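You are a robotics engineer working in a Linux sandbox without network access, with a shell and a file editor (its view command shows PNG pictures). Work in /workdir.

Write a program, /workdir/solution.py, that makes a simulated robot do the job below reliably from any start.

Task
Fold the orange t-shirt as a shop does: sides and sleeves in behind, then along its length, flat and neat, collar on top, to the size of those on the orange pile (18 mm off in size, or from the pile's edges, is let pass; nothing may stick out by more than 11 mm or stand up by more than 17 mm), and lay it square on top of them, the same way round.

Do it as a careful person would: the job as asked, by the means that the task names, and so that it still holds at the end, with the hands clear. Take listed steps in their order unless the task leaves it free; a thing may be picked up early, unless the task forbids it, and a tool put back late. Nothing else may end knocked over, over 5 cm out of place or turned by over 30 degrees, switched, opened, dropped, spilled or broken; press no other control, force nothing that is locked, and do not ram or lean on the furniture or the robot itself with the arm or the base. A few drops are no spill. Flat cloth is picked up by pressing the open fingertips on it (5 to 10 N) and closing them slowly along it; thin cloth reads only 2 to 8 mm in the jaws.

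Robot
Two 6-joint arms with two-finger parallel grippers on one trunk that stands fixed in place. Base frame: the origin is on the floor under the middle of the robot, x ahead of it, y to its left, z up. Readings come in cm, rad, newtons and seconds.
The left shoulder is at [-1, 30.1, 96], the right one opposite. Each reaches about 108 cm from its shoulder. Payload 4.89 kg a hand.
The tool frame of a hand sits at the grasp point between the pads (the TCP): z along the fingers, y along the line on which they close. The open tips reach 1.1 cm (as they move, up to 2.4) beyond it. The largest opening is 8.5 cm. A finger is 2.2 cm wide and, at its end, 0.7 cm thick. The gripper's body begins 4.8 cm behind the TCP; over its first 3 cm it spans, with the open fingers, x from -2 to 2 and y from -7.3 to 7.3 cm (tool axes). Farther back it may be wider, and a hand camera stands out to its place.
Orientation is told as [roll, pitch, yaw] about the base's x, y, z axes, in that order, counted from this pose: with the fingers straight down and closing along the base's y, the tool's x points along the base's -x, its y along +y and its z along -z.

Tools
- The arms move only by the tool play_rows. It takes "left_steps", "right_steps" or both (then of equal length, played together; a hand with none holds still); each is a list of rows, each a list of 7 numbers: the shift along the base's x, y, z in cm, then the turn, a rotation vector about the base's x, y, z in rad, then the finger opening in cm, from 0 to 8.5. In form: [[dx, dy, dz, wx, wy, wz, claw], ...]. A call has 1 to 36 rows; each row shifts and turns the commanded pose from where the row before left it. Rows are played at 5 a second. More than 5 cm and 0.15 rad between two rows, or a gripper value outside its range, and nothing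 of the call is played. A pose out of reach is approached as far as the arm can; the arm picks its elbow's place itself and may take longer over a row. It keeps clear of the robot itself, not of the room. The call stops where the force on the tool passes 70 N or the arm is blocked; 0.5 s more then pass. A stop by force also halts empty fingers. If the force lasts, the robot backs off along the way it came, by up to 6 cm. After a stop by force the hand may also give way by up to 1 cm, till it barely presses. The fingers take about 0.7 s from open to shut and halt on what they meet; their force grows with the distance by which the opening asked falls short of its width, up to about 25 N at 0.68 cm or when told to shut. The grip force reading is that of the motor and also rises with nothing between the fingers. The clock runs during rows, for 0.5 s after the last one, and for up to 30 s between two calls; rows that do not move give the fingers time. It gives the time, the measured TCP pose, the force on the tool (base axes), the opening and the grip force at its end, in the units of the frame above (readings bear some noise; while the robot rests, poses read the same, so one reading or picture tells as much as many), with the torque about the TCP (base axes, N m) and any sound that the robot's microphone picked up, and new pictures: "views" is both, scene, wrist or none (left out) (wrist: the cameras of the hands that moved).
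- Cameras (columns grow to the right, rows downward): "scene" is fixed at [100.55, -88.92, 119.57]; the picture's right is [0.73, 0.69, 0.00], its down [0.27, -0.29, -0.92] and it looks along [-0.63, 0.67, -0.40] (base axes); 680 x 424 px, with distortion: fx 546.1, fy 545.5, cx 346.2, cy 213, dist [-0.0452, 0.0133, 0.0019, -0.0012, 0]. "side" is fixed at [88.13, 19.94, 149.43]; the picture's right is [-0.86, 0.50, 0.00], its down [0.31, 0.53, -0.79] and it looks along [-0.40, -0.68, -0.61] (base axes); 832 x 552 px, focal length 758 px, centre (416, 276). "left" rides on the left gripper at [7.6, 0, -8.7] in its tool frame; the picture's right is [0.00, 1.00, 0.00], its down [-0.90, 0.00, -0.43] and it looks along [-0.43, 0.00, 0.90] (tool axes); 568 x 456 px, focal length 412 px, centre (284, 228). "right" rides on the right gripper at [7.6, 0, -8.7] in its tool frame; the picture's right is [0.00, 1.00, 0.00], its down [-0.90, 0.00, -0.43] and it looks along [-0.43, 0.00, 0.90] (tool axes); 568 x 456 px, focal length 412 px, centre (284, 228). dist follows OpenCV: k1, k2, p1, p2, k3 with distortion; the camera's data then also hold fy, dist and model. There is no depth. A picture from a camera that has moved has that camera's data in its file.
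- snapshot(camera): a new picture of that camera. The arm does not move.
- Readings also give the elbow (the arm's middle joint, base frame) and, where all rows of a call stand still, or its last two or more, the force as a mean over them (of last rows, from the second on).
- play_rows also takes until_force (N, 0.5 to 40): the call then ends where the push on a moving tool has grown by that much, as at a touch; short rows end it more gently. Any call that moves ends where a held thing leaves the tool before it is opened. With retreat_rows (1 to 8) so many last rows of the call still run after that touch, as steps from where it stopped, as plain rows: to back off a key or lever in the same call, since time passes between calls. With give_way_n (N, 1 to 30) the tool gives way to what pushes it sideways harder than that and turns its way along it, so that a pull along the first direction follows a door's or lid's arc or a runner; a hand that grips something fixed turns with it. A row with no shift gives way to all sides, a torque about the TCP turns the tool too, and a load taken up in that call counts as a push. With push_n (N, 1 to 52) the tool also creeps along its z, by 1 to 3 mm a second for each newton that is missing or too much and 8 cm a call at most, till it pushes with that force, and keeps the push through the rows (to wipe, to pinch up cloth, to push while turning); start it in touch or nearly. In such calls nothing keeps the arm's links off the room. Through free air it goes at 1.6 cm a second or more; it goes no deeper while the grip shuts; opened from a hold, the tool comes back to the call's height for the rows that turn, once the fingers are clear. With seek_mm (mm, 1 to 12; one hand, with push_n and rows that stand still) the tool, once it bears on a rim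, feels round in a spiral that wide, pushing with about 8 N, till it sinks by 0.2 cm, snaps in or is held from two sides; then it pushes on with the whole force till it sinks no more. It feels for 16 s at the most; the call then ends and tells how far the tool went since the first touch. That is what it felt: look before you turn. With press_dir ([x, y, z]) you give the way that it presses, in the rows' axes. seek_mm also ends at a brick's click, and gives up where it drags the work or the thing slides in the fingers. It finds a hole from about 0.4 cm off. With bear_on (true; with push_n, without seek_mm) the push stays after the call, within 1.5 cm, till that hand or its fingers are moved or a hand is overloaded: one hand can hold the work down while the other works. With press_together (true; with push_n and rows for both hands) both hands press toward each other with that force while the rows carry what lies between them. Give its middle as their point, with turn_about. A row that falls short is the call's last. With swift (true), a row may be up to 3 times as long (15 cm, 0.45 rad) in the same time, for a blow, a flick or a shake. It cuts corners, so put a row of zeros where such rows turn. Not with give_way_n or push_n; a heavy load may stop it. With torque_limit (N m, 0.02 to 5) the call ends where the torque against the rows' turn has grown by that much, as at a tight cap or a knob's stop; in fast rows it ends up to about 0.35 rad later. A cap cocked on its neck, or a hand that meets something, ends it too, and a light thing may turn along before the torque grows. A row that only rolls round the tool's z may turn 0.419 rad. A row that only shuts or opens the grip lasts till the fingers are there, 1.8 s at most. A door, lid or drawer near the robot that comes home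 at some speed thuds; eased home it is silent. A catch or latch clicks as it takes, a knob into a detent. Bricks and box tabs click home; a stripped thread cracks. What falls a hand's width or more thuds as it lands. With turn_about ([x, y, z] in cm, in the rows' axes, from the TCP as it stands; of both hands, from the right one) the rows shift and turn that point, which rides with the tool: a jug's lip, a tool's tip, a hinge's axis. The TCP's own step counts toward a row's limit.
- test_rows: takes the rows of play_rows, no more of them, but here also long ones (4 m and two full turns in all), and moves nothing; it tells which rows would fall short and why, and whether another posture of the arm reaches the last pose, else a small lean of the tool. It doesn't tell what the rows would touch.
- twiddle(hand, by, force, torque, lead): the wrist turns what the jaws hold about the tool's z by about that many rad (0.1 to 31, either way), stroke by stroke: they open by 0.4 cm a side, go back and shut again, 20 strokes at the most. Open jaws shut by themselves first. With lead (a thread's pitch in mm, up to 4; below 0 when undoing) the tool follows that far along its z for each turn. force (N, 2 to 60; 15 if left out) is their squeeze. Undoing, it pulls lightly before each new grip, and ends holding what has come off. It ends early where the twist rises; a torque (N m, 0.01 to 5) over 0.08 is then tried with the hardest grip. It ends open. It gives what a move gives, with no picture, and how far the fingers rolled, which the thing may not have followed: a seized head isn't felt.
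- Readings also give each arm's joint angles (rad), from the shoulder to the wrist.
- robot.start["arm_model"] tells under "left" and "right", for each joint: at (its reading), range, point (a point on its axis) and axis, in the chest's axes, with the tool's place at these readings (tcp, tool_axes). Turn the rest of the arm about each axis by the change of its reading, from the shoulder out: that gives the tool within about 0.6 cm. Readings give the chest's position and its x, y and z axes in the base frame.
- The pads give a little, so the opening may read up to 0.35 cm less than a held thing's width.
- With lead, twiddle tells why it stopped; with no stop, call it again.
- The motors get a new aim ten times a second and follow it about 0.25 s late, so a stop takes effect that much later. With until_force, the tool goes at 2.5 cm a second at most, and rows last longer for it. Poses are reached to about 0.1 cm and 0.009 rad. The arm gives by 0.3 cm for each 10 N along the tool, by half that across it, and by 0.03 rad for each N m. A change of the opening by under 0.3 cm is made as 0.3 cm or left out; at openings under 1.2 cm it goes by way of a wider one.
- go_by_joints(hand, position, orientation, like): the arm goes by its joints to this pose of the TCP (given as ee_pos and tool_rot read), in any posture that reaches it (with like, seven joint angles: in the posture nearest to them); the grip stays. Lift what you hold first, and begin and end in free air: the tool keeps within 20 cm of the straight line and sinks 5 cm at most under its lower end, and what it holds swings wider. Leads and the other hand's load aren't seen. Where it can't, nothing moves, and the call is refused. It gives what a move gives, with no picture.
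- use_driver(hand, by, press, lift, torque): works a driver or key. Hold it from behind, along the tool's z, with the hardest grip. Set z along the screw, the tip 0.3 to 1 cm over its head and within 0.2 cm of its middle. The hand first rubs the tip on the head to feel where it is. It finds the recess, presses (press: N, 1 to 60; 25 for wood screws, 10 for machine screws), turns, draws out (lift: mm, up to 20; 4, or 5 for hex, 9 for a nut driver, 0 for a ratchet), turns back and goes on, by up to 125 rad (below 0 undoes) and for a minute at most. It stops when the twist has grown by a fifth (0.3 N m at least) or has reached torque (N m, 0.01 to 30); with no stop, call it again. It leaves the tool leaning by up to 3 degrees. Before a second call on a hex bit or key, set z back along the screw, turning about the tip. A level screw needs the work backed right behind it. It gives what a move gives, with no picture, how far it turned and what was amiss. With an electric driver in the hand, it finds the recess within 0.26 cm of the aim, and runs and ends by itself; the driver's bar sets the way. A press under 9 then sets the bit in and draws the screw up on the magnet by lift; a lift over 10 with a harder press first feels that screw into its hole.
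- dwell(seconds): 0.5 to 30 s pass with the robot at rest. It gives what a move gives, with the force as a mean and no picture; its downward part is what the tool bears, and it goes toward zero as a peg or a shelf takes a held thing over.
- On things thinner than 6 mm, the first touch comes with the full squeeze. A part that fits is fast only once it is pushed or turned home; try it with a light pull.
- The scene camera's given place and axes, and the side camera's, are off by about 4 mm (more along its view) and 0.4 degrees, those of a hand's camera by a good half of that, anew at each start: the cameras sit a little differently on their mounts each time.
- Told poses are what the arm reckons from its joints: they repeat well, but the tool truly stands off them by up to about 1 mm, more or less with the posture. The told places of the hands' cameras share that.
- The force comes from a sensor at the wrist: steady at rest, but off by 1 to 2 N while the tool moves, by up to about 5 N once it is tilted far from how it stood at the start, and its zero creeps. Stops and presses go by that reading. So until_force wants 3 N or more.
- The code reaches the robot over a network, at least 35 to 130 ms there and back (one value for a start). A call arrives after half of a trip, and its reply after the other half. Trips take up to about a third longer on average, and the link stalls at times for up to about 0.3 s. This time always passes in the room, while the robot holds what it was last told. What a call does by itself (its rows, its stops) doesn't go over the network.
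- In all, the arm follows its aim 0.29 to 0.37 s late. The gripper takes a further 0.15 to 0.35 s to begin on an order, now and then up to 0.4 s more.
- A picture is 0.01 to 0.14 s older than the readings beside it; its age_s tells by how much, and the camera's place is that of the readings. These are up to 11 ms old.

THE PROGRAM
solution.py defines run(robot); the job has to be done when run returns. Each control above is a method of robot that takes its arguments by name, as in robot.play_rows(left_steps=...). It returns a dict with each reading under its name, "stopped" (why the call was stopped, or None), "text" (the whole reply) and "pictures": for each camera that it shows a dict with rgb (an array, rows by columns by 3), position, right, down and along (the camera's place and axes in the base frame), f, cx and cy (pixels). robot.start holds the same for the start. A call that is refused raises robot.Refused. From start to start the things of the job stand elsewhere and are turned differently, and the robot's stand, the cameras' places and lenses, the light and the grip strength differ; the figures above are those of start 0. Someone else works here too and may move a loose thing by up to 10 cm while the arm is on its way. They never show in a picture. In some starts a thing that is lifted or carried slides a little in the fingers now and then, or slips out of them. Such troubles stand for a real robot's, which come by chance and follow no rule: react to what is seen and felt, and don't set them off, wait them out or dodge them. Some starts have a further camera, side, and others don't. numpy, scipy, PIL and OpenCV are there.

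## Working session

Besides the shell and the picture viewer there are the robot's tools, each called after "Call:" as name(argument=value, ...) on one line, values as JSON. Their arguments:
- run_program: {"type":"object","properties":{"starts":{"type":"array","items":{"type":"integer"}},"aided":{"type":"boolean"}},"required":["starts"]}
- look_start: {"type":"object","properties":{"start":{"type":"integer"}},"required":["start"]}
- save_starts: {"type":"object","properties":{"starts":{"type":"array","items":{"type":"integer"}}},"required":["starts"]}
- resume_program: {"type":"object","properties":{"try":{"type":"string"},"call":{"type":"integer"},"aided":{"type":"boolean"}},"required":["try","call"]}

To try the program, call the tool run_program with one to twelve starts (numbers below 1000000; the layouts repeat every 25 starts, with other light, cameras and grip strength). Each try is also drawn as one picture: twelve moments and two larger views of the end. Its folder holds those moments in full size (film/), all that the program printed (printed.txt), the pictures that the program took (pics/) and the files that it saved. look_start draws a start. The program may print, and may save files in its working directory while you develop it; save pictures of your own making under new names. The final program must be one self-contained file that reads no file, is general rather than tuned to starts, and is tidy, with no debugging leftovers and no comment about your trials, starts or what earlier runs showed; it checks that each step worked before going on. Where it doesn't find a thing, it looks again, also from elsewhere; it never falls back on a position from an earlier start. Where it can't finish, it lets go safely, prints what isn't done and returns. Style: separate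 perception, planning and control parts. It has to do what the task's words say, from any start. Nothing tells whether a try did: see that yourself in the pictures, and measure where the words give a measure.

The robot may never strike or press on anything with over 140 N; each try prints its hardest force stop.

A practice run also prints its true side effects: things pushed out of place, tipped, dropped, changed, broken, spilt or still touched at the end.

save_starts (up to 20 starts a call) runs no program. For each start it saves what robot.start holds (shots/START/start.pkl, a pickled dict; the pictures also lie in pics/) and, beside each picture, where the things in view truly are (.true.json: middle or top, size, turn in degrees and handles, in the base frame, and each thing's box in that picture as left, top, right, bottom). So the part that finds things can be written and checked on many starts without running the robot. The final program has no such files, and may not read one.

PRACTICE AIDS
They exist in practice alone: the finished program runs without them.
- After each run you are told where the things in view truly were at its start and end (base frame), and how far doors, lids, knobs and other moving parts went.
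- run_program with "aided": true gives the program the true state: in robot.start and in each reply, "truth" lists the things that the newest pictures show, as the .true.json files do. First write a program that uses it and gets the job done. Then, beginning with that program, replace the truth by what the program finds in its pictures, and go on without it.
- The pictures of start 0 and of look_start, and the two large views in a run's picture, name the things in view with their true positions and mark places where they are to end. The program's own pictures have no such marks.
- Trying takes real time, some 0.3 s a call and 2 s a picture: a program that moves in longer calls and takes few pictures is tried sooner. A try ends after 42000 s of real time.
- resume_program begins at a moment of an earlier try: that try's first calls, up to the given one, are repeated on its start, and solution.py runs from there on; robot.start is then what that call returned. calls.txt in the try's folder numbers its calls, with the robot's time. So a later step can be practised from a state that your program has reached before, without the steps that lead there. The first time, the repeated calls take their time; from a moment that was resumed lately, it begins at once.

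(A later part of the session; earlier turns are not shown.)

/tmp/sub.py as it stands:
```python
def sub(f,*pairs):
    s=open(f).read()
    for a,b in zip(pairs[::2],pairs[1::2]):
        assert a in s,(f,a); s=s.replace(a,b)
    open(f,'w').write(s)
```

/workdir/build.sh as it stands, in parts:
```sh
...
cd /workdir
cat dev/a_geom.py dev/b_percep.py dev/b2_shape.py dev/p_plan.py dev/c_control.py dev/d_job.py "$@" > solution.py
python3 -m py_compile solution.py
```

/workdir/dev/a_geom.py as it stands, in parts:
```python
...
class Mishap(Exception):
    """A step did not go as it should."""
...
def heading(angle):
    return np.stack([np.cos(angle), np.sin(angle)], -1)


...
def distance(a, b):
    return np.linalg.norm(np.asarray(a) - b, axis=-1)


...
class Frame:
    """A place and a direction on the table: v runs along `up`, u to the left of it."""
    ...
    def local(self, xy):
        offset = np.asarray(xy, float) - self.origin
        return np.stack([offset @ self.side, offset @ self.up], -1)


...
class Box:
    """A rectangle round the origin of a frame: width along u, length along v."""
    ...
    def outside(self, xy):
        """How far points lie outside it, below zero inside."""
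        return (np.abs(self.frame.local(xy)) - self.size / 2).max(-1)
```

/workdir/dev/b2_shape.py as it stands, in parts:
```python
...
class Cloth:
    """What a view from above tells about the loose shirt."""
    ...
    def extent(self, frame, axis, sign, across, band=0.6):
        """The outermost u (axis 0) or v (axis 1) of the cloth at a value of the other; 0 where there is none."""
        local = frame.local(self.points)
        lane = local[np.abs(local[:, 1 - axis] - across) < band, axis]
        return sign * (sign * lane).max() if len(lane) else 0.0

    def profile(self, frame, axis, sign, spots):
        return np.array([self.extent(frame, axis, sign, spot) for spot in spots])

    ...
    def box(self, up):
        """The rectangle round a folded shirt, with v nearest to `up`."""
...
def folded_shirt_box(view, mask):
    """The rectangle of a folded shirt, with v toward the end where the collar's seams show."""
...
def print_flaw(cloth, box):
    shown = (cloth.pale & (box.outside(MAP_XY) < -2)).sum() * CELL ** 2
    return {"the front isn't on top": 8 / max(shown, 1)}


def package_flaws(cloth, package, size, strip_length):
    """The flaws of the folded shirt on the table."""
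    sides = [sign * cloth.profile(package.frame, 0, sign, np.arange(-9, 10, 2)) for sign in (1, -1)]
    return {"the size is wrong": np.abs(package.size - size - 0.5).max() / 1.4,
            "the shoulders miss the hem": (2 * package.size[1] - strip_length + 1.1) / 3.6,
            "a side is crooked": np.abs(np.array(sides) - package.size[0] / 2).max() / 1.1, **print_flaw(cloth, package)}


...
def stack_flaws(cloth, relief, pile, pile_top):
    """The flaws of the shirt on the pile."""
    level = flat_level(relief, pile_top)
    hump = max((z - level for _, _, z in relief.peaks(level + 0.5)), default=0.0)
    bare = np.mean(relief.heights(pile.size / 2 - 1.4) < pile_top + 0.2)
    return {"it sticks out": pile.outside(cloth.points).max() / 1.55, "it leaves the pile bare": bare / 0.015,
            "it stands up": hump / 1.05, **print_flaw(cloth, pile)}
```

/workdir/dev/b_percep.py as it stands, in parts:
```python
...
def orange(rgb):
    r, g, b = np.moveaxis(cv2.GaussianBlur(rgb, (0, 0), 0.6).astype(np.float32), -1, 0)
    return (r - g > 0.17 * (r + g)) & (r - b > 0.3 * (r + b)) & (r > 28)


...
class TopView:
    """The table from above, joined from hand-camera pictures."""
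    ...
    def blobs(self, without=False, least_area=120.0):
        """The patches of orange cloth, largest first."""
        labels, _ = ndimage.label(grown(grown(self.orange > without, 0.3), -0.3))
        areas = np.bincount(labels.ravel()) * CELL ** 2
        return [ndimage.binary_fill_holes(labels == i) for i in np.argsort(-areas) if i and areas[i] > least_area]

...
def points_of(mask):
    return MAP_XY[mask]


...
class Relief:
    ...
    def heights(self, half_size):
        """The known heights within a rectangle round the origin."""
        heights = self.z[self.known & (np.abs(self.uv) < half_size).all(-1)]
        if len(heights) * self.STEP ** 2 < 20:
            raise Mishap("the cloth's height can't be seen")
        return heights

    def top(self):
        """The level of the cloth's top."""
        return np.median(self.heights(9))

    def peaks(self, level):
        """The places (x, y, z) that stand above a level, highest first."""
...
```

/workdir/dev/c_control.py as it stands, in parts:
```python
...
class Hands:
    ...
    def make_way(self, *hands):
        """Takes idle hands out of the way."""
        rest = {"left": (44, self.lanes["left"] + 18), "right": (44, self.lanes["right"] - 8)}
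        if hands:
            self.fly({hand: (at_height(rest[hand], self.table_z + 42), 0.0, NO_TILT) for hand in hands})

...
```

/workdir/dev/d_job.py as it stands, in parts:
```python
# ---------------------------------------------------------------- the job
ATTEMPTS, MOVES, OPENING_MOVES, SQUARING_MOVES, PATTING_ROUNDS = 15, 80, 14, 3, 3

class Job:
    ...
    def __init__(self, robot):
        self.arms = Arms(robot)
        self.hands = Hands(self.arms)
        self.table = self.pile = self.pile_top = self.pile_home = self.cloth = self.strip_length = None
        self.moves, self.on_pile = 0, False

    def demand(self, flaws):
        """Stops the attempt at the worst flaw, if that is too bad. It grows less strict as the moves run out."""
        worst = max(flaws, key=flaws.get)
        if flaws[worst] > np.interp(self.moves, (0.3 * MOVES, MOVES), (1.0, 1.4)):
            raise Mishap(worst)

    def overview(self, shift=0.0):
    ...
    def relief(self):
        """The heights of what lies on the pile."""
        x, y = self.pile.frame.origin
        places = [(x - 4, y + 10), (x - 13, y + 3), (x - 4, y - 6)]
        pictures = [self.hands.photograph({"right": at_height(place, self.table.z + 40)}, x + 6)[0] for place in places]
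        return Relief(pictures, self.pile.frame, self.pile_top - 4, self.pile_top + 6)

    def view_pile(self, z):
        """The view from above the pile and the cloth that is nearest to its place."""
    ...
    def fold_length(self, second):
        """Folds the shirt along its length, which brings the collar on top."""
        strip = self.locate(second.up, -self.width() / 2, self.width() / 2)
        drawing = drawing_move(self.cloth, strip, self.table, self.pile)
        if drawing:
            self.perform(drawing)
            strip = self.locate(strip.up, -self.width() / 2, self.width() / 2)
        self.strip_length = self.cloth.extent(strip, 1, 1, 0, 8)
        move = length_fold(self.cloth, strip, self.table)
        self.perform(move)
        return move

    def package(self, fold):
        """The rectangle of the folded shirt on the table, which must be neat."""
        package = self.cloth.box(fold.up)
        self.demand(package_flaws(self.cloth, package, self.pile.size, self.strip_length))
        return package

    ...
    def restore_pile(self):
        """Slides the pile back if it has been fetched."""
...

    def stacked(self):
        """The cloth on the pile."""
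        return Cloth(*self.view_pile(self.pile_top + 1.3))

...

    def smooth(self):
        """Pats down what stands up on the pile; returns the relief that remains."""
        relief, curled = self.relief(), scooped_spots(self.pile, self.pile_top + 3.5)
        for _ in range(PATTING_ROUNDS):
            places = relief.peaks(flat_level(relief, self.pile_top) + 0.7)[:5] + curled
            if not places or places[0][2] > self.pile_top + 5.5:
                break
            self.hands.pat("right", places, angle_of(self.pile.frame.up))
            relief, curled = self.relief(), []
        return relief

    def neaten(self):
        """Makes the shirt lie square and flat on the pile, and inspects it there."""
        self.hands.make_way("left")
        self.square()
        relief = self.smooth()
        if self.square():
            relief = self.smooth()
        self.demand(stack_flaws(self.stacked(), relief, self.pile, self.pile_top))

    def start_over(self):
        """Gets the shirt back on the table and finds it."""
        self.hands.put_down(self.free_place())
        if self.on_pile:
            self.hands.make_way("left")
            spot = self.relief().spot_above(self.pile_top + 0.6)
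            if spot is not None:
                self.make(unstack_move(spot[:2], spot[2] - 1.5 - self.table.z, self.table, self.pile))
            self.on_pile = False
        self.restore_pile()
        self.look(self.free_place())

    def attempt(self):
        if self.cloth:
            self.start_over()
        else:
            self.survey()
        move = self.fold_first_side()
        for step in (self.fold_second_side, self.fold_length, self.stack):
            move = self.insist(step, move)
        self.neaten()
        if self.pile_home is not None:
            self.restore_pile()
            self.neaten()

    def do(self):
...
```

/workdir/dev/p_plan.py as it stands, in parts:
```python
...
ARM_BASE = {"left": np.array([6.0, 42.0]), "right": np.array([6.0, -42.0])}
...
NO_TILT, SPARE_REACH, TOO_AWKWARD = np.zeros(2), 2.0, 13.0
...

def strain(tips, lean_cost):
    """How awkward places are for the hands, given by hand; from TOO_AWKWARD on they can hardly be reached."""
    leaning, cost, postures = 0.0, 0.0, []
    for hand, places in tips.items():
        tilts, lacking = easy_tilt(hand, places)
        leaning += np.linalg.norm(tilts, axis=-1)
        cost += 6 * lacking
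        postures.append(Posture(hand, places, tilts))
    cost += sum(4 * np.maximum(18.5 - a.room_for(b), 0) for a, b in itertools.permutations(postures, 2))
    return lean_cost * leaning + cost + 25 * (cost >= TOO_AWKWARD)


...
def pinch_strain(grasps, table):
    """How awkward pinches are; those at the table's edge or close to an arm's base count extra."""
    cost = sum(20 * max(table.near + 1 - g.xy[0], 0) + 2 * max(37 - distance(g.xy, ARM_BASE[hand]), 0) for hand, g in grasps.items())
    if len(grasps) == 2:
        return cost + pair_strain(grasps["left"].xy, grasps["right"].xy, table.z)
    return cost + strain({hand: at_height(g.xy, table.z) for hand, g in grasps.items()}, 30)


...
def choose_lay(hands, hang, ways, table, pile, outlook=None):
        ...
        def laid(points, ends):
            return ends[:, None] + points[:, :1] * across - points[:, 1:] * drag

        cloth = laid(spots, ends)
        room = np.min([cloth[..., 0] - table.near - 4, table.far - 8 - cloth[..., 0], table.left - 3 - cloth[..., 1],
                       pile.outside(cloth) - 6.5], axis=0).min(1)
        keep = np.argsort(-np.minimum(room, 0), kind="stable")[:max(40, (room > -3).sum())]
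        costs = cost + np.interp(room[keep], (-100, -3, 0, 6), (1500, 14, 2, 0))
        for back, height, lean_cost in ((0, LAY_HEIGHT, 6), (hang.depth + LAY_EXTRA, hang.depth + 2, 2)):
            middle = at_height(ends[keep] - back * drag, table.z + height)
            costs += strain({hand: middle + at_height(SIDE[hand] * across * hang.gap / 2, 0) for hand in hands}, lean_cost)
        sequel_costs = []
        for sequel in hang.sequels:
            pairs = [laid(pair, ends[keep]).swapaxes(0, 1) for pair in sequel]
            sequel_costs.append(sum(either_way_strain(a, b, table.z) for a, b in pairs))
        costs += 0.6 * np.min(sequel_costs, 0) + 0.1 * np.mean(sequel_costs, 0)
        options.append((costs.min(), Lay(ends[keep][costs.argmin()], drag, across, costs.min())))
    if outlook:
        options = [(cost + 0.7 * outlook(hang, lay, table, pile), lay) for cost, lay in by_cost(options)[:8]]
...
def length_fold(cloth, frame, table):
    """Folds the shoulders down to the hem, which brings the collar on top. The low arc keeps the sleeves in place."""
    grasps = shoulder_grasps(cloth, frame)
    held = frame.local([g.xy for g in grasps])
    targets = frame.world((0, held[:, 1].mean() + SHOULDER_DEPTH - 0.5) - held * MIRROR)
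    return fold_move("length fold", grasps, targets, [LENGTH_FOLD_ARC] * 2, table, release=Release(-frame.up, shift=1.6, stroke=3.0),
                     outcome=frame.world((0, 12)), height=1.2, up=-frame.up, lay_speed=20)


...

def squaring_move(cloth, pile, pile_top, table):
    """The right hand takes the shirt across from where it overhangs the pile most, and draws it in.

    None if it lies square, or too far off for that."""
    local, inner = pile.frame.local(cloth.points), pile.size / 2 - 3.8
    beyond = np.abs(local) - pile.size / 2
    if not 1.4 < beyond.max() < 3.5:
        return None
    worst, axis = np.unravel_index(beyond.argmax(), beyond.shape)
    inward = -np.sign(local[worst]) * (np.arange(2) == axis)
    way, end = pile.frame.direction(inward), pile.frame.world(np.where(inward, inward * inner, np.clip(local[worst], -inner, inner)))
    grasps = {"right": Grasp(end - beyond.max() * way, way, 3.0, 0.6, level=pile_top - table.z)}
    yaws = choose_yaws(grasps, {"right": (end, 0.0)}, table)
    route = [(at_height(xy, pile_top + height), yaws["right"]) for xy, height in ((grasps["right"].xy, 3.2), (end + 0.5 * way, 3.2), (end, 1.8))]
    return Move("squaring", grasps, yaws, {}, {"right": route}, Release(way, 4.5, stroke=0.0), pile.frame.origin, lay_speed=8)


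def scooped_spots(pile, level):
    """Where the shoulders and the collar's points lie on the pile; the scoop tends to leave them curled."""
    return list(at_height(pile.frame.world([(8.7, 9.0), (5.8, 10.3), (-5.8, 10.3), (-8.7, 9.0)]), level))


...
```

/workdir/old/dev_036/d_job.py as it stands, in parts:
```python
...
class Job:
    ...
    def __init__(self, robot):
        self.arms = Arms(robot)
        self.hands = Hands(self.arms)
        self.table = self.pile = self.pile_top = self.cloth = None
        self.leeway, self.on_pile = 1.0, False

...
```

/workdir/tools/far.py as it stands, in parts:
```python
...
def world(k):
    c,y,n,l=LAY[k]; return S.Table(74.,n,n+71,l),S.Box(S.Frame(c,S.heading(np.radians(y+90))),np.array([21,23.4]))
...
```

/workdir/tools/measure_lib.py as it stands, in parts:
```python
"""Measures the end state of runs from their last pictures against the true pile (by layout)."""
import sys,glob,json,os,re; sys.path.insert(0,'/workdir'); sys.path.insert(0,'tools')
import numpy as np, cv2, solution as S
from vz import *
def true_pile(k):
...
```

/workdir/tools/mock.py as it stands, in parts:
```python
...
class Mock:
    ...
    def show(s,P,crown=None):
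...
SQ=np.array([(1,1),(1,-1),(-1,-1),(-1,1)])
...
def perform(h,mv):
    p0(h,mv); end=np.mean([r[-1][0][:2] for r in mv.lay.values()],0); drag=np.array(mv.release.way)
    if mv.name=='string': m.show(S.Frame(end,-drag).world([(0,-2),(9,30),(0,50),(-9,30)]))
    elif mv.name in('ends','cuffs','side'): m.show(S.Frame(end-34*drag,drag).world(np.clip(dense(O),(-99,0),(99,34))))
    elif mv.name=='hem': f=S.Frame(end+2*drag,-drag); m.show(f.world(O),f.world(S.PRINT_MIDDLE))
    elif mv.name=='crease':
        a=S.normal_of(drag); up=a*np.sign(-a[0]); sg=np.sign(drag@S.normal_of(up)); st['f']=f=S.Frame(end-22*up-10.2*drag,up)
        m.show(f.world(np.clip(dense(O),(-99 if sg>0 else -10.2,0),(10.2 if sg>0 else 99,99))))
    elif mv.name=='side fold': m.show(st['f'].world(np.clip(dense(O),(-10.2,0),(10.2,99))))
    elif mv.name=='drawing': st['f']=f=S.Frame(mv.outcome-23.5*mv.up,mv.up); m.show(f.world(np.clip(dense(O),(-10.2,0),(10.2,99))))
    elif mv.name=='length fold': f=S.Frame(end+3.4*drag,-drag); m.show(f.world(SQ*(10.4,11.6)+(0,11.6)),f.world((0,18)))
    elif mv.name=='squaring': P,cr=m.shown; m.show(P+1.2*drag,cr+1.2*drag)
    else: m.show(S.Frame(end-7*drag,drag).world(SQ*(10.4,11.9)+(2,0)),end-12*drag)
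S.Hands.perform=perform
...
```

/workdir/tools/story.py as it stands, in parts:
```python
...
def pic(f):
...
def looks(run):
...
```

View /workdir/view/m.jpg

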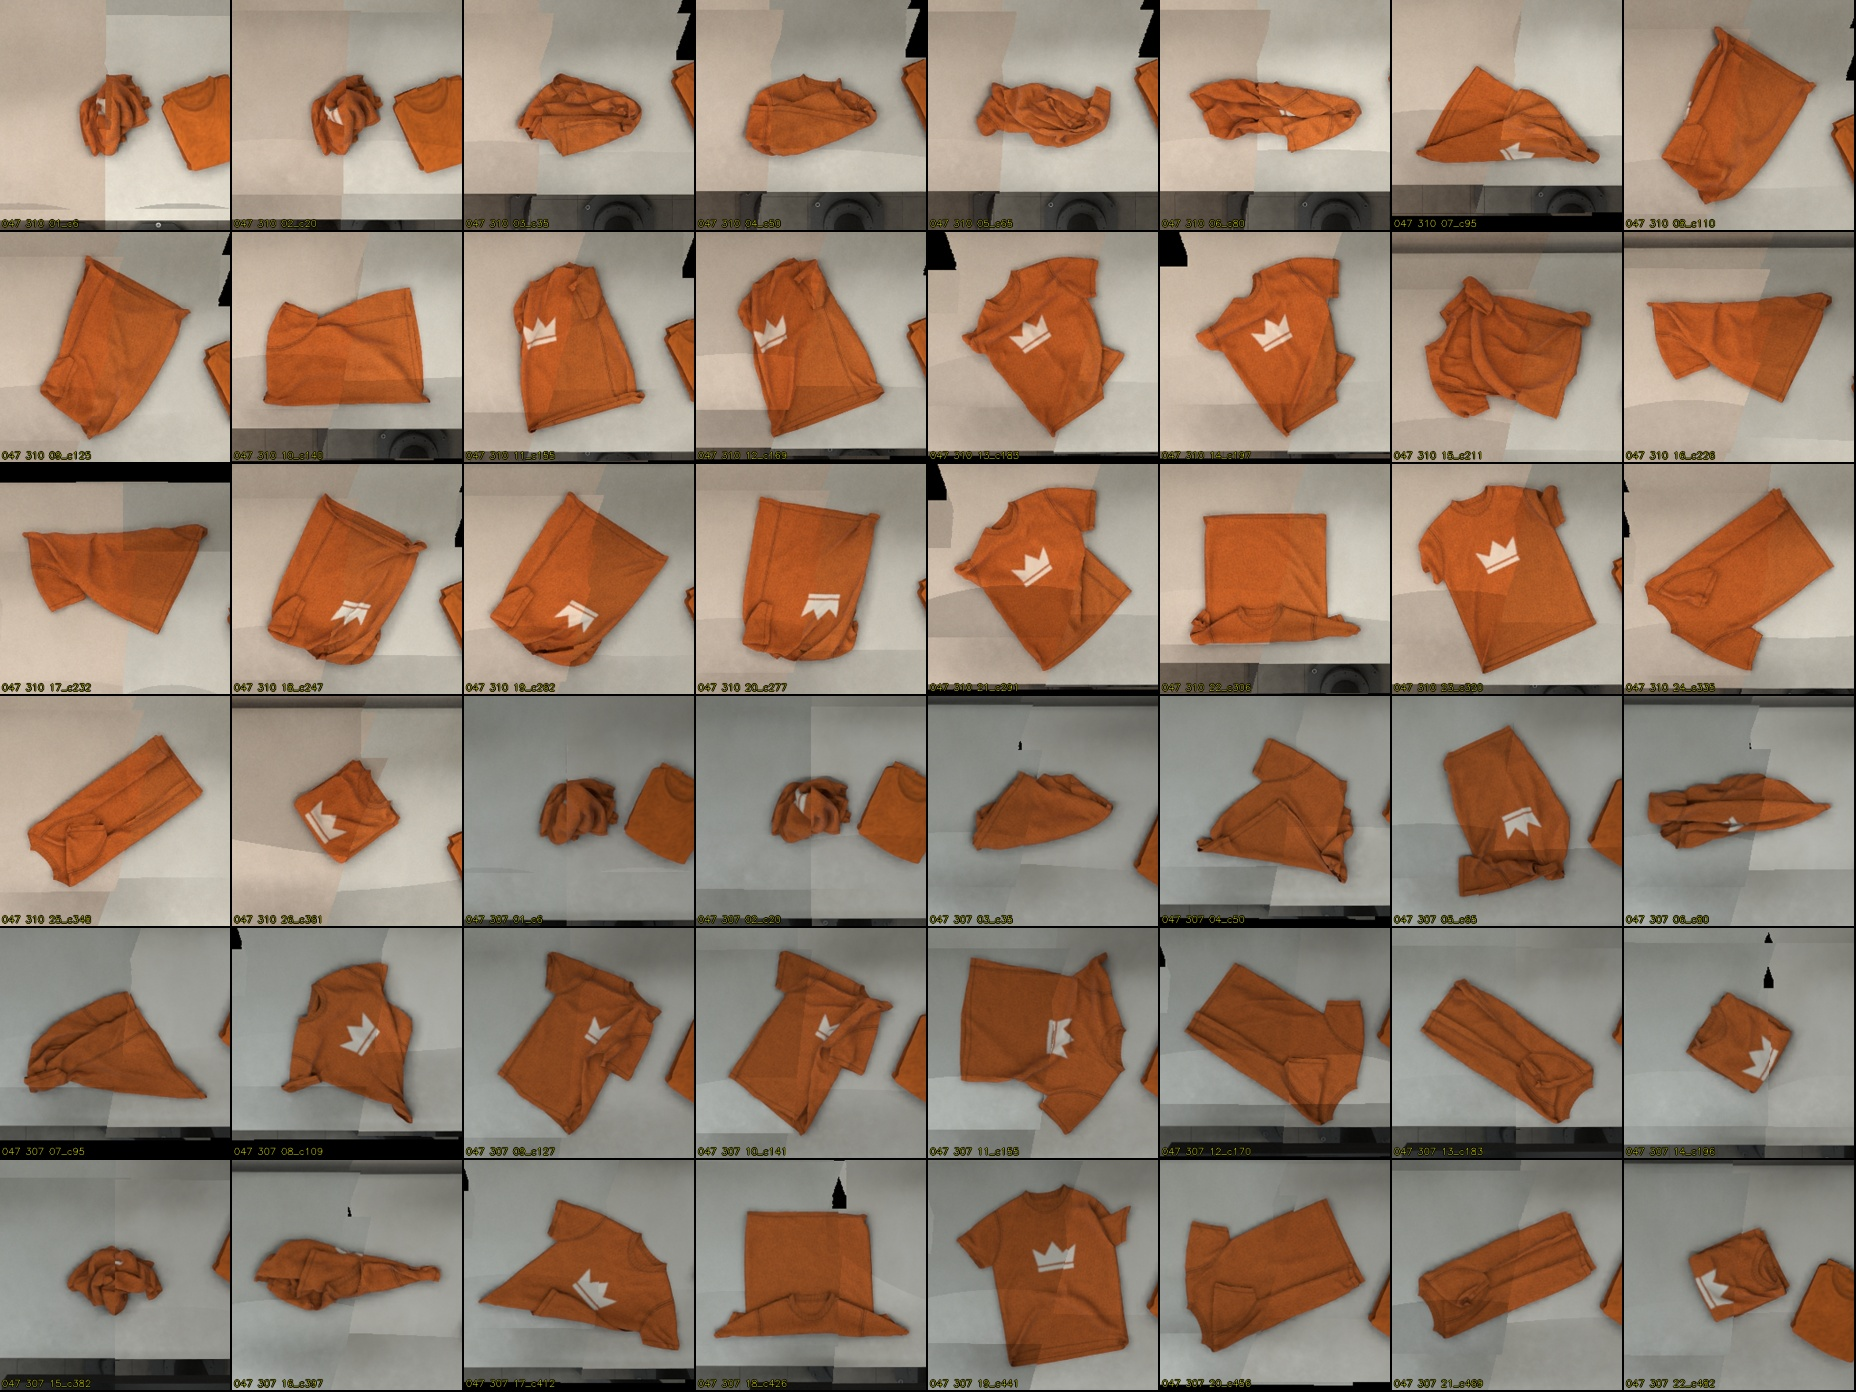

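```bash
cd /workdir && cat > /tmp/rad.py <<'EOF'
import re,glob,sys,numpy as np
num=lambda s:[float(x) for x in re.findall(r'-?\d+\.?\d*',s)]
R=[]
for f in sorted(glob.glob('runs/0[34]*_start[0-9]*/log.txt')):
    if int(f[5:8])<36: continue
    L=open(f).read().split('\n'); mv=pm=''
    for i,l in enumerate(L):
        if l.startswith('MOVE'): pm,mv=mv,l.split('{')[0][5:].strip()
        if 'push_n' in L[i-1] and 'push_n' not in l and l.startswith('#'):
            for (h,a),(_,b) in zip(re.findall(r'([LR])(\[\S+ \S+ F\S+ o\S+ g\S+)',L[i-1]),re.findall(r'([LR])(\[\S+ \S+ F\S+ o\S+ g\S+)',l)):
                a,b=num(a),num(b); r=np.hypot(a[0]-6,a[1]-(42 if h=='L' else -42))
                R.append((r,h,mv,pm,a,b,'passed its' in l and h=='L',f[5:17]))
for lo,hi in ((0,31),(31,34),(34,38),(38,45),(45,55),(55,70),(70,99)):
    for h in 'LR':
        s=[x for x in R if lo<=x[0]<hi and x[1]==h and abs(x[4][9]-4.6)<.1]
        if s: print(lo,hi,h,len(s),'stops',sum(x[6] for x in s),'z press',np.percentile([x[4][2] for x in s],[10,50,90]).round(1),'F after',np.percentile([x[5][8] for x in s],[10,50,90]).round(1),'low z',sum(x[4][2]<76.25 for x in s))
for x in sorted(R)[:40]: print(round(x[0]),x[1],x[7],x[3],'->',x[2],x[4][:3],x[4][5],x[4][9],'|',x[5][2],x[5][8:],x[6])
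EOF
python3 /tmp/rad.py
```

```text
0 31 L 3 stops 2 z press [76.2 76.2 76.3] F after [1.4 3.7 7.5] low z 2
31 34 L 10 stops 2 z press [76.1 76.2 76.4] F after [1.3 3.1 4. ] low z 5
34 38 L 12 stops 0 z press [76.2 76.3 76.4] F after [0.8 3.4 5.9] low z 5
34 38 R 4 stops 0 z press [76.1 76.2 76.3] F after [1.5 2.8 3.7] low z 2
38 45 L 45 stops 0 z press [76.2 76.4 76.6] F after [2.4 3.8 6.9] low z 16
38 45 R 4 stops 0 z press [76.1 76.2 76.3] F after [3.5 5.4 9.5] low z 2
45 55 L 85 stops 0 z press [76.2 76.4 76.7] F after [2.8 3.9 5.8] low z 13
45 55 R 22 stops 0 z press [76.2 76.3 76.5] F after [3.4 5.2 6.2] low z 4
55 70 L 174 stops 0 z press [76.3 76.4 76.7] F after [2.9 4.3 5.6] low z 13
55 70 R 103 stops 0 z press [76.2 76.4 76.6] F after [2.9 4.6 6.1] low z 15
70 99 L 130 stops 0 z press [76.2 76.3 76.5] F after [3.4 4.6 6.7] low z 29
70 99 R 197 stops 0 z press [76.2 76.4 76.6] F after [3.1 4.7 6.7] low z 48
28 L 042_start282 hem -> hem [33.2, 36.1, 76.3] -0.58 4.63 | 76.6 [8.5, 0.73, 3.3] False
29 L 041_start232 cuffs -> cuffs [29.6, 58.8, 76.2] -1.05 4.6 | 76.4 [0.8, 0.37, 27.6] True
30 L 040_start213 ends -> string [35.9, 40.9, 76.2] 1.4 4.64 | 76.6 [3.7, 0.36, 29.6] True
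30 L 041_start232 hem -> crease [31.4, 25.4, 76.5] -0.49 3.61 | 76.6 [3.6, 0.53, 3.9] False
31 L 037_start176 ends -> string [34.5, 30.6, 76.2] -0.48 4.72 | 76.4 [0.4, 0.41, 30.1] False
31 L 041_start232 crease -> side fold [31.6, 24.7, 76.4] -0.86 4.12 | 76.6 [3.5, 0.28, 28.1] False
31 L 041_start249 crease -> side fold [30.3, 22.3, 76.4] -0.94 4.12 | 76.6 [4.1, 0.28, 28.6] False
32 L 040_start215 ends -> side [35.0, 29.6, 76.1] -1.06 4.6 | 76.4 [1.5, 0.52, 28.0] True
32 L 042_start289 string -> ends [37.6, 42.7, 76.1] -1.25 4.61 | 76.4 [2.3, 0.36, 21.2] False
32 L 042_start282 hem -> crease [35.2, 29.2, 76.5] -0.41 3.64 | 76.7 [3.4, 0.44, 4.9] False
32 L 041_start239 string -> ends [38.1, 41.7, 76.4] -0.9 4.64 | 76.6 [3.1, 0.64, 26.1] False
32 L 040_start205 ends -> string [38.4, 42.8, 76.2] 1.98 4.69 | 76.4 [5.2, 0.61, 27.1] False
33 L 041_start234 side -> hem [36.9, 31.9, 76.5] -1.3 3.35 | 76.6 [5.6, 0.14, 38.0] False
33 L 042_start284 side -> hem [35.7, 28.2, 76.5] -0.75 4.64 | 76.8 [3.9, 0.49, 13.2] False
33 L 036_start155 crease -> side fold [31.7, 21.7, 76.4] -0.94 4.2 | 76.6 [4.7, 0.32, 4.1] False
33 L 037_start176 ends -> string [36.0, 28.7, 76.1] -1.46 4.63 | 76.4 [-0.7, 0.36, 29.6] True
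33 L 036_start149 ends -> hem [37.4, 52.6, 76.3] -1.53 4.62 | 76.6 [3.1, 0.41, 3.3] False
34 L 041_start234 crease -> side [35.8, 26.0, 76.4] 0.68 4.64 | 76.6 [3.2, 0.4, 19.5] False
34 L 041_start232 ends -> hem [38.6, 51.1, 76.3] -0.95 4.6 | 76.6 [2.8, 0.6, 10.1] False
34 L 037_start183 ends -> string [38.6, 51.5, 76.2] 1.87 4.64 | 76.4 [3.9, 0.51, 40.5] False
34 L 041_start232 crease -> side fold [34.5, 23.4, 76.5] -0.95 4.16 | 76.7 [2.9, 0.44, 28.1] False
34 L 042_start285 ends -> string [39.9, 47.4, 76.2] -0.9 4.59 | 76.4 [-0.4, 0.31, 27.9] False
34 L 040_start210 ends -> hem [39.8, 48.7, 76.2] -1.2 4.68 | 76.6 [4.8, 0.56, 18.4] False
35 L 042_start285 crease -> side fold [36.9, 26.6, 76.4] -1.05 4.12 | 76.7 [3.6, 0.2, 27.8] False
35 L 042_start282 ends -> string [39.4, 51.6, 76.2] 1.68 4.63 | 76.4 [0.7, 0.29, 37.5] False
35 L 037_start183 ends -> string [39.0, 52.9, 76.2] 1.44 4.64 | 76.4 [4.7, 0.47, 41.1] False
35 L 036_start149 hem -> crease [32.5, 19.4, 76.5] -0.52 3.59 | 76.7 [3.5, 0.48, 5.6] False
35 L 041_start232 ends -> string [38.5, 54.9, 76.1] -0.69 4.65 | 76.4 [4.9, 0.28, 28.1] False
35 L 040_start202 crease -> side fold [33.1, 19.8, 76.4] -1.02 4.17 | 76.6 [3.5, 0.33, 22.6] False
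35 L 037_start183 ends -> string [39.3, 53.3, 76.4] 2.01 4.6 | 76.7 [1.4, 0.65, 7.3] False
35 L 042_start285 crease -> side fold [36.8, 24.7, 76.4] -1.14 4.2 | 76.6 [7.1, 0.28, 27.6] False
36 L 040_start210 ends -> string [41.0, 48.5, 76.2] -1.19 4.72 | 76.6 [1.1, 0.76, 18.1] False
36 L 041_start232 hem -> crease [34.0, 19.8, 76.5] 0.03 3.61 | 76.7 [3.2, 0.39, 6.5] False
36 R 037_start176 ends -> hem [33.4, -18.7, 76.2] 0.46 4.68 | 76.4 [3.8, 0.28, 29.3] False
36 L 040_start218 string -> ends [41.6, 36.7, 76.3] -0.61 4.6 | 76.6 [3.3, 0.34, 33.0] False
36 L 041_start234 side -> cuffs [39.2, 27.9, 76.4] -0.46 4.64 | 76.6 [2.5, 0.36, 12.1] False
36 L 042_start280 hem -> cuffs [39.1, 27.5, 76.3] -0.57 4.69 | 76.6 [6.0, 0.53, 24.5] False
36 L 036_start149 crease -> side fold [32.8, 17.7, 76.5] -0.94 4.11 | 76.7 [3.5, 0.3, 31.8] False
36 R 040_start221 ends -> hem [38.7, -26.4, 76.3] 0.89 4.64 | 76.6 [3.6, 0.52, 17.9] False
36 L 040_start210 crease -> side fold [37.9, 24.3, 76.4] -1.02 4.16 | 76.6 [3.0, 0.24, 25.8] False
```

```bash
cd /workdir && cat > /tmp/sz.py <<'EOF'
import re,glob,sys,numpy as np
sys.path.insert(0,'tools'); sys.path.insert(0,'/workdir'); import solution as S, cv2
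num=lambda s:[float(x) for x in re.findall(r'-?\d+\.?\d*',s)]
np.set_printoptions(suppress=True,sign=' ',floatmode='fixed',precision=1)
def mask(d,k,c):
    f=glob.glob(f'{d}/raw{k:02d}_*.png')[0]; rgb=np.ascontiguousarray(cv2.imread(f)[...,::-1])
    v=S.TopView.__new__(S.TopView); v.rgb=rgb; v.seen=rgb.any(-1); v.orange=S.orange(rgb)&v.seen; v.pale=v.seen&(rgb[...,2]>0.6*rgb[...,0])
    return S.Cloth(v,min(v.blobs(),key=lambda b:S.distance(S.points_of(b).mean(0),c)))
def desc(cl,up):
    b=cl.box(up); loc=b.frame.local(cl.points); sp=np.arange(-8,8.1,1)
    ex=np.array([(sg*loc[:,a]).max() for a in (0,1) for sg in (1,-1)]); md=np.array([np.median(sg*cl.profile(b.frame,a,sg,sp)) for a in (0,1) for sg in (1,-1)])
    return np.r_[md[:2].sum(),md[2:].sum(),ex[:2].sum(),ex[2:].sum(),ex-md]
A=[];B=[]
for d in sorted(glob.glob('runs/04[0-2]*')):
    L=open(d+'/log.txt').read().split('\n')
    for i,l in enumerate(L):
        if l.startswith('  PILE True'): n=num(l); pl=S.Box(S.Frame(n[:2],S.heading(np.radians(n[2]+90))),np.array(n[3:5]))
        if 'LOOK' in l and 'length' in l: k1=int(l.split()[1])
        if l.startswith('  BOX') and 'placed' not in L[i-1]: n=num(l); pk=S.Frame(n[:2],S.heading(np.radians(n[2])))
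        if l.startswith('  truth') and 'placed' in l:
            c2=mask(d,int(l.split()[1]),pl.frame.origin); out=pl.outside(c2.points).max()
            if out>2.6: continue
            a=desc(mask(d,k1,pk.origin),pk.up); b=desc(c2,pl.frame.up); a[:4]-=np.r_[pl.size,pl.size]; b[:4]-=np.r_[pl.size,pl.size]
            print(d[5:8],d[14:],'table',a,'pile',b,'out %.1f'%out); A.append(a);B.append(b)
np.set_printoptions(precision=2); print('median w,l; extreme w,l (minus pile); stick L R collar fold')
for X in (A,B): print(np.median(X,0),np.std(X,0))
from story import *
import measure_lib as M
P=[]
for run in sorted(glob.glob('runs/047_*')):
    n=int(run.split('start')[1]); c,yaw=M.true_pile(n%25)
    p=pic([x for x in looks(run) if len(x[1])==1][0][1][0]); v=S.TopView([p],76.9); b=min(v.blobs(),key=lambda b:S.distance(S.points_of(b),c).min()); bx=S.folded_shirt_box(v,b)
    a=desc(S.Cloth(v,b),bx.frame.up); a[:4]-=np.r_[bx.size,bx.size]; P.append(a)
print('pile itself',np.median(P,0))
EOF
python3 /tmp/sz.py
```

```text
040 200 table [ 0.7  0.3  1.2  1.9  0.5  0.0  1.3  0.2] pile [ 1.0 -0.3  1.4  1.0  0.1  0.3  1.2  0.2] out 1.5
040 202 table [ 0.7 -0.5  1.1  0.5  0.3  0.1  0.7  0.3] pile [ 0.4 -1.5  0.8  1.2  0.2  0.2  0.9  1.8] out 0.9
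040 205 table [ 0.2  0.1  0.7  1.3  0.4  0.2  1.0  0.3] pile [-0.1  0.4  0.3  1.2  0.3  0.1  0.6  0.2] out 0.9
040 206 table [ 0.7 -0.6  1.5  0.8  0.6  0.2  1.3  0.1] pile [ 1.5 -1.0  2.8  0.3  0.5  0.9  1.0  0.4] out 1.4
040 210 table [ 1.1 -0.5  1.5  0.7  0.2  0.3  1.1  0.1] pile [ 1.6  0.0  2.1  1.3  0.1  0.5  1.1  0.2] out 1.4
040 213 table [ 0.2 -2.6  1.0 -0.5  0.6  0.1  0.5  1.6] pile [ 0.2 -1.8  0.7  1.5  0.3  0.2  1.2  2.1] out 1.1
040 215 table [ 0.4 -3.5  0.9  0.9  0.3  0.3  0.2  4.2] pile [ 1.1 -4.1  2.0  1.1  0.5  0.4  1.2  4.1] out 1.2
040 218 table [-0.1 -1.1  0.4  0.3  0.2  0.3  0.5  0.9] pile [-0.0 -1.2  0.8  0.9  0.5  0.3  1.0  1.2] out 0.9
040 219 table [-0.1 -1.7  0.2  0.8  0.1  0.2  0.4  2.0] pile [-0.2 -1.7  0.3  0.5  0.2  0.3  0.8  1.4] out 0.5
040 221 table [ 1.0 -0.3  1.5  0.9  0.3  0.2  1.0  0.2] pile [ 0.9 -0.3  1.6  0.6  0.3  0.4  0.5  0.4] out 2.2
040 223 table [ 0.5 -0.5  0.7  1.2  0.2  0.1  1.6  0.1] pile [ 0.6 -0.1  1.4  0.8  0.5  0.2  0.8  0.2] out 1.1
041 225 table [-0.5 -0.3  0.0  0.6  0.4  0.1  0.7  0.2] pile [-0.5 -0.0  0.2  0.9  0.6  0.1  0.9  0.1] out 1.3
041 231 table [-0.1 -1.1  0.2 -0.4  0.2  0.1  0.6  0.1] pile [-0.5  0.1  0.5  0.9  0.8  0.2  0.7  0.1] out 1.5
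041 232 table [ 0.8 -0.8  1.5  1.0  0.4  0.3  0.8  1.1] pile [ 1.5 -0.5  1.7  0.9  0.1  0.1  1.0  0.3] out 2.3
041 232 table [ 0.6 -1.5  1.2  0.4  0.3  0.3  0.6  1.4] pile [ 0.3 -0.3  0.9  1.2  0.5  0.2  1.2  0.3] out 1.8
041 239 table [ 1.4 -0.4  1.9  1.4  0.2  0.2  1.5  0.2] pile [ 0.5  0.7  1.0  1.3  0.1  0.5  0.3  0.3] out 2.2
041 241 table [-0.2 -1.0  0.1  0.5  0.2  0.2  0.4  1.1] pile [ 0.1 -0.2  0.5  1.8  0.1  0.2  1.0  1.0] out 1.0
041 246 table [-0.1 -1.5  0.1  0.6  0.1  0.1  0.7  1.4] pile [-0.6 -1.2  0.1  1.4  0.4  0.3  1.1  1.4] out 1.6
041 246 table [ 0.5 -0.8  1.0  0.4  0.1  0.4  1.1  0.1] pile [-0.1 -0.1  0.9  0.9  0.7  0.2  0.8  0.2] out 0.7
041 249 table [ 0.2 -1.2  1.0 -0.1  0.5  0.3  0.9  0.1] pile [ 0.7  0.2  1.2  1.4  0.2  0.3  0.9  0.2] out 1.1
041 256 table [ 0.8 -0.8  1.2  1.2  0.2  0.2  0.9  1.0] pile [ 1.3 -1.2  1.6  0.8  0.1  0.2  0.8  1.1] out 1.5
042 275 table [ 1.1  0.7  1.4  1.7  0.2  0.1  1.0  0.1] pile [ 1.2  0.6  1.5  1.5  0.1  0.2  0.8  0.2] out 1.6
042 277 table [-0.2 -1.3  0.1 -0.6  0.2  0.1  0.4  0.3] pile [ 0.3 -0.7  0.9  0.6  0.4  0.2  1.2  0.1] out 0.9
042 280 table [ 0.4 -1.0  1.5  0.1  0.5  0.6  0.4  0.7] pile [ 1.3 -1.1  1.8  1.1  0.4  0.2  0.7  1.4] out 1.1
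042 280 table [ 0.8 -1.4  1.1  0.1  0.3  0.1  1.3  0.2] pile [ 0.9 -0.2  1.0  1.3  0.1  0.1  1.4  0.1] out 0.8
042 281 table [ 0.1 -1.9  0.8  0.7  0.6  0.1  1.0  1.6] pile [-0.0 -0.4  1.1  0.6  1.0  0.1  0.8  0.1] out 0.6
042 282 table [ 1.0 -1.5  1.4  1.0  0.2  0.2  1.2  1.3] pile [ 0.7 -0.9  1.6  1.1  0.7  0.2  0.6  1.4] out 2.1
042 283 table [ 0.6 -0.5  0.9  0.5  0.2  0.2  0.9  0.2] pile [ 0.6  0.1  1.1  1.4  0.2  0.4  1.2  0.2] out 1.2
042 284 table [ 1.2 -0.4  2.0  1.0  0.3  0.4  1.2  0.3] pile [ 1.3 -0.4  1.8  0.5  0.3  0.1  0.8  0.1] out 1.3
042 285 table [ 1.2 -1.1  1.7  0.5  0.1  0.5  0.9  0.7] pile [ 2.4 -1.6  2.8  0.2  0.1  0.3  0.8  1.0] out 1.6
042 285 table [ 0.6 -0.4  0.8  1.0  0.2  0.1  1.2  0.2] pile [ 0.4  0.7  0.8  1.5  0.2  0.2  0.7  0.2] out 0.9
042 289 table [-0.1 -0.1  0.2  0.8  0.2  0.1  0.8  0.1] pile [-0.2 -0.5  0.3  0.4  0.3  0.1  0.8  0.1] out 0.8
042 292 table [ 1.1 -0.7  1.6  0.4  0.3  0.2  1.0  0.2] pile [ 1.7 -0.1  2.2  1.0  0.2  0.3  1.0  0.1] out 2.3
042 292 table [ 0.6 -0.2  0.8  0.7  0.1  0.1  0.7  0.1] pile [ 0.4  0.7  0.7  2.3  0.3  0.1  1.2  0.4] out 2.0
042 292 table [ 0.5 -0.6  1.4  0.4  0.6  0.3  0.7  0.3] pile [ 0.9  0.1  2.4  1.0  0.9  0.6  0.7  0.2] out 1.4
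042 296 table [ 0.5 -1.0  1.4  0.1  0.3  0.6  0.9  0.2] pile [ 0.3 -0.5  1.6  0.5  0.7  0.5  0.8  0.2] out 1.8
042 296 table [ 0.6 -1.1  1.5 -0.0  0.3  0.6  0.9  0.1] pile [ 0.6 -0.6  0.9  0.4  0.3  0.0  0.8  0.1] out 0.7
median w,l; extreme w,l (minus pile); stick L R collar fold
[ 0.57 -0.82  1.08  0.57  0.25  0.18  0.92  0.25] [ 0.46  0.77  0.54  0.55  0.15  0.14  0.32  0.81]
[ 0.57 -0.33  1.08  1.02  0.31  0.22  0.85  0.21] [ 0.68  0.90  0.70  0.44  0.24  0.16  0.23  0.80]
pile itself [-0.28 -0.61  0.08  0.02  0.19  0.18  0.34  0.28]
```

```bash
cd /workdir && cat > /tmp/e.py <<'EOF'
import sys,re; sys.path.insert(0,'/tmp')
from sub import sub
def cut(f,a,b,new=''):
    s=open(f).read(); i=s.index(a); j=s.index(b,i); open(f,'w').write(s[:i]+new+s[j:])
cut('dev/p_plan.py','def squaring_move','def scooped_spots')
sub('dev/p_plan.py',
'''def strain(tips, lean_cost):
    """How awkward places are for the hands, given by hand; from TOO_AWKWARD on they can hardly be reached."""
    leaning, cost, postures = 0.0, 0.0, []
''','''def strain(tips, fussiness):
    """How awkward places are for the hands, given by hand; from TOO_AWKWARD on they can hardly be reached.

    `fussiness` weighs what is possible but unsteady: a leaning hand, and an arm folded close to its base."""
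    unsteady, cost, postures = 0.0, 0.0, []
''',
'''        leaning += np.linalg.norm(tilts, axis=-1)
''','''        unsteady += np.linalg.norm(tilts, axis=-1) + np.maximum(40 - distance(places[..., :2], ARM_BASE[hand]), 0) / 15
''',
'''    return lean_cost * leaning + cost''','''    return fussiness * unsteady + cost''',
'''back, height, lean_cost in''','''back, height, fussiness in''','''for hand in hands}, lean_cost)''','''for hand in hands}, fussiness)''',
'''those at the table's edge or close to an arm's base count extra."""
    cost = sum(20 * max(table.near + 1 - g.xy[0], 0) + 2 * max(37 - distance(g.xy, ARM_BASE[hand]), 0) for hand, g in grasps.items())
''','''those at the table's edge count extra."""
    cost = sum(20 * max(table.near + 1 - g.xy[0], 0) for g in grasps.values())
''',
'''SHOULDER_DEPTH - 0.5) - held''','''SHOULDER_DEPTH + 0.7) - held''')
s=open('dev/b2_shape.py').read(); s=s[:s.index('def package_flaws')]+'''def package_flaws(cloth, package, size):
    """The flaws of the folded shirt on the table."""
    sides = [sign * cloth.profile(package.frame, 0, sign, np.arange(-9, 10, 2)) for sign in (1, -1)]
    return {"the size is wrong": np.abs(package.size - size).max() / 1.35,
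            "a side is crooked": np.abs(np.array(sides) - package.size[0] / 2).max() / 1.1, **print_flaw(cloth, package)}


def flat_level(relief, pile_top):
    """The level of the top of a shirt that lies flat on the pile."""
    return min(relief.top(), pile_top + 2.2)


def outline_flaws(cloth, pile):
    """The flaws that the shirt on the pile shows from above."""
    frame = cloth.box(pile.frame.up).frame
    local = frame.local(cloth.points)
    jut = max((sign * local[:, axis]).max() - np.median(sign * cloth.profile(frame, axis, sign, np.arange(-8, 9)))
              for axis, sign in ((0, 1), (0, -1), (1, 1)))
    return {"the size on the pile is wrong": np.abs(np.ptp(local, axis=0) - pile.size).max() / 1.7,
            "it overhangs the pile": pile.outside(cloth.points).max() / 1.55, "a part sticks out": jut / 1.1, **print_flaw(cloth, pile)}


def height_flaws(relief, pile, pile_top):
    """The flaws in the heights of the shirt on the pile."""
    level = flat_level(relief, pile_top)
    hump = max((z - level for _, _, z in relief.peaks(level + 0.5)), default=0.0)
    bare = np.mean(relief.heights(pile.size / 2 - 1.4) < pile_top + 0.2)
    return {"it leaves the pile bare": bare / 0.015, "a part stands up": hump / 1.05}
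'''; open('dev/b2_shape.py','w').write(s)
cut('dev/d_job.py','    def stacked(self)','    def smooth(self)','''    def stack_flaws(self):
        return outline_flaws(Cloth(*self.view_pile(self.pile_top + 1.3)), self.pile)

''')
cut('dev/d_job.py','    def neaten(self)','    def start_over(self)','''    def neaten(self):
        """Pats the shirt on the pile flat, unless it lies too badly for that to help. Returns a flaw that is left, or None."""
        self.hands.make_way("left")
        self.demand({name: flaw / 1.35 for name, flaw in self.stack_flaws().items() if name != "a part sticks out"})
        return self.demand(height_flaws(self.smooth(), self.pile, self.pile_top) | self.stack_flaws())

''')
sub('dev/d_job.py',
'''OPENING_MOVES, SQUARING_MOVES, PATTING_ROUNDS = 15, 80, 14, 3, 3''','''OPENING_MOVES, PATTING_ROUNDS = 15, 90, 14, 3''',
''' = self.cloth = self.strip_length = None''',''' = self.cloth = None''',
'''        self.strip_length = self.cloth.extent(strip, 1, 1, 0, 8)
''','',
''', self.pile.size, self.strip_length))''',''', self.pile.size))''',
'''        """Stops the attempt at the worst flaw, if that is too bad. It grows less strict as the moves run out."""
        worst = max(flaws, key=flaws.get)
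        if flaws[worst] > np.interp(self.moves, (0.3 * MOVES, MOVES), (1.0, 1.4)):
            raise Mishap(worst)
''','''        """Stops the attempt at the worst flaw, if that is too bad. As the moves run out, a slight one is only returned."""
        worst = max(flaws, key=flaws.get)
        if flaws[worst] > np.interp(self.moves, (0.55 * MOVES, MOVES), (1.0, 1.4)):
            raise Mishap(worst)
        return worst if flaws[worst] > 1 else None
''',
'''        self.neaten()
        if self.pile_home is not None:
            self.restore_pile()
            self.neaten()
''','''        flaw = self.neaten()
        if self.pile_home is None:
            return flaw
        self.restore_pile()
        return self.neaten()
''',
'''    def attempt(self):
''','''    def attempt(self):
        """Goes through the whole job once. Returns a flaw that is left, or None."""
''')
sub('tools/mock.py',"""    elif mv.name=='squaring': P,cr=m.shown; m.show(P+1.2*drag,cr+1.2*drag)
    else: m.show(S.Frame(end-7*drag,drag).world(SQ*(10.4,11.9)+(2,0)),end-12*drag)""","""    else: m.show(S.Frame(end-7*drag,drag).world(SQ*(10.4,11.9)),end-12*drag)""")
EOF
python3 /tmp/e.py && ./build.sh && cat > /tmp/pre.py <<'EOF'
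import sys; sys.path.insert(0,'tools')
from story import *
import measure_lib as M
for run in sorted(glob.glob('runs/047_*')):
    n=int(run.split('start')[1]); c,yaw=M.true_pile(n%25); L=list(looks(run))
    def blob(p,z):
        v=S.TopView([p],z); return v,min(v.blobs(),key=lambda b:S.distance(S.points_of(b),c).min())
    if n==300: continue
    i=max(i for i,x in enumerate(L) if len(x[1])==4)
    pile=S.folded_shirt_box(*blob(pic(L[i+1][1][0]),76.9))
    print(n,*[[round(float(v),2) for v in S.outline_flaws(S.Cloth(*blob(pic(L[k][1][0]),79.4)),pile).values()] for k in (i+2,-1)])
EOF
python3 /tmp/pre.py; cat tools/replan.py
```

```text
301 [0.86, 0.75, 0.92, 0.19] [1.02, 0.75, 1.06, 0.19]
302 [0.95, 1.49, 0.44, 0.14] [0.61, 0.48, 0.76, 0.22]
303 [1.01, 0.84, 1.02, 0.16] [0.7, 0.82, 0.68, 0.16]
304 [1.55, 1.42, 0.97, 0.18] [1.59, 0.96, 0.73, 0.18]
305 [0.19, 0.42, 0.63, 0.16] [0.34, 0.42, 0.55, 0.17]
306 [0.46, 0.81, 0.91, 0.18] [0.31, 0.81, 0.63, 0.18]
307 [0.43, 0.87, 0.64, 0.18] [0.3, 0.79, 0.51, 0.18]
308 [1.1, 0.81, 0.77, 0.15] [0.88, 0.65, 0.52, 0.15]
309 [1.18, 1.38, 0.84, 0.16] [1.13, 0.87, 1.37, 0.17]
310 [0.96, 0.66, 0.93, 0.18] [0.84, 0.53, 0.75, 0.18]
312 [0.72, 1.01, 0.98, 0.19] [1.26, 0.78, 0.9, 0.17]
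import sys,re,time; sys.path.insert(0,'/workdir'); sys.path.insert(0,'tools')
import numpy as np, solution as S
from offline import load
for run in sys.argv[1:]:
    L=open(run+'/log.txt').read().split('\n'); print('==',run)
    for i,l in enumerate(L):
        if 'LOOK' in l and 'flat' in l:
            k=int(l.split()[1]); c,t,p=load(run,k); t0=time.time()
            old=next((x.split()[1] for x in L[i:] if x.startswith('MOVE')),None)
            m=S.opening_move(c,20.6,t,p,[],[])
            print(k,*l.split()[9:],'| was',old,'now',m.name,'%.0f'%m.prospect,{h:(g.xy.round().tolist(),m.lay[h][-1][0][:2].round().tolist()) for h,g in m.grasps.items()},np.round(m.release.way,1),'%.0fs'%(time.time()-t0),flush=True)
```

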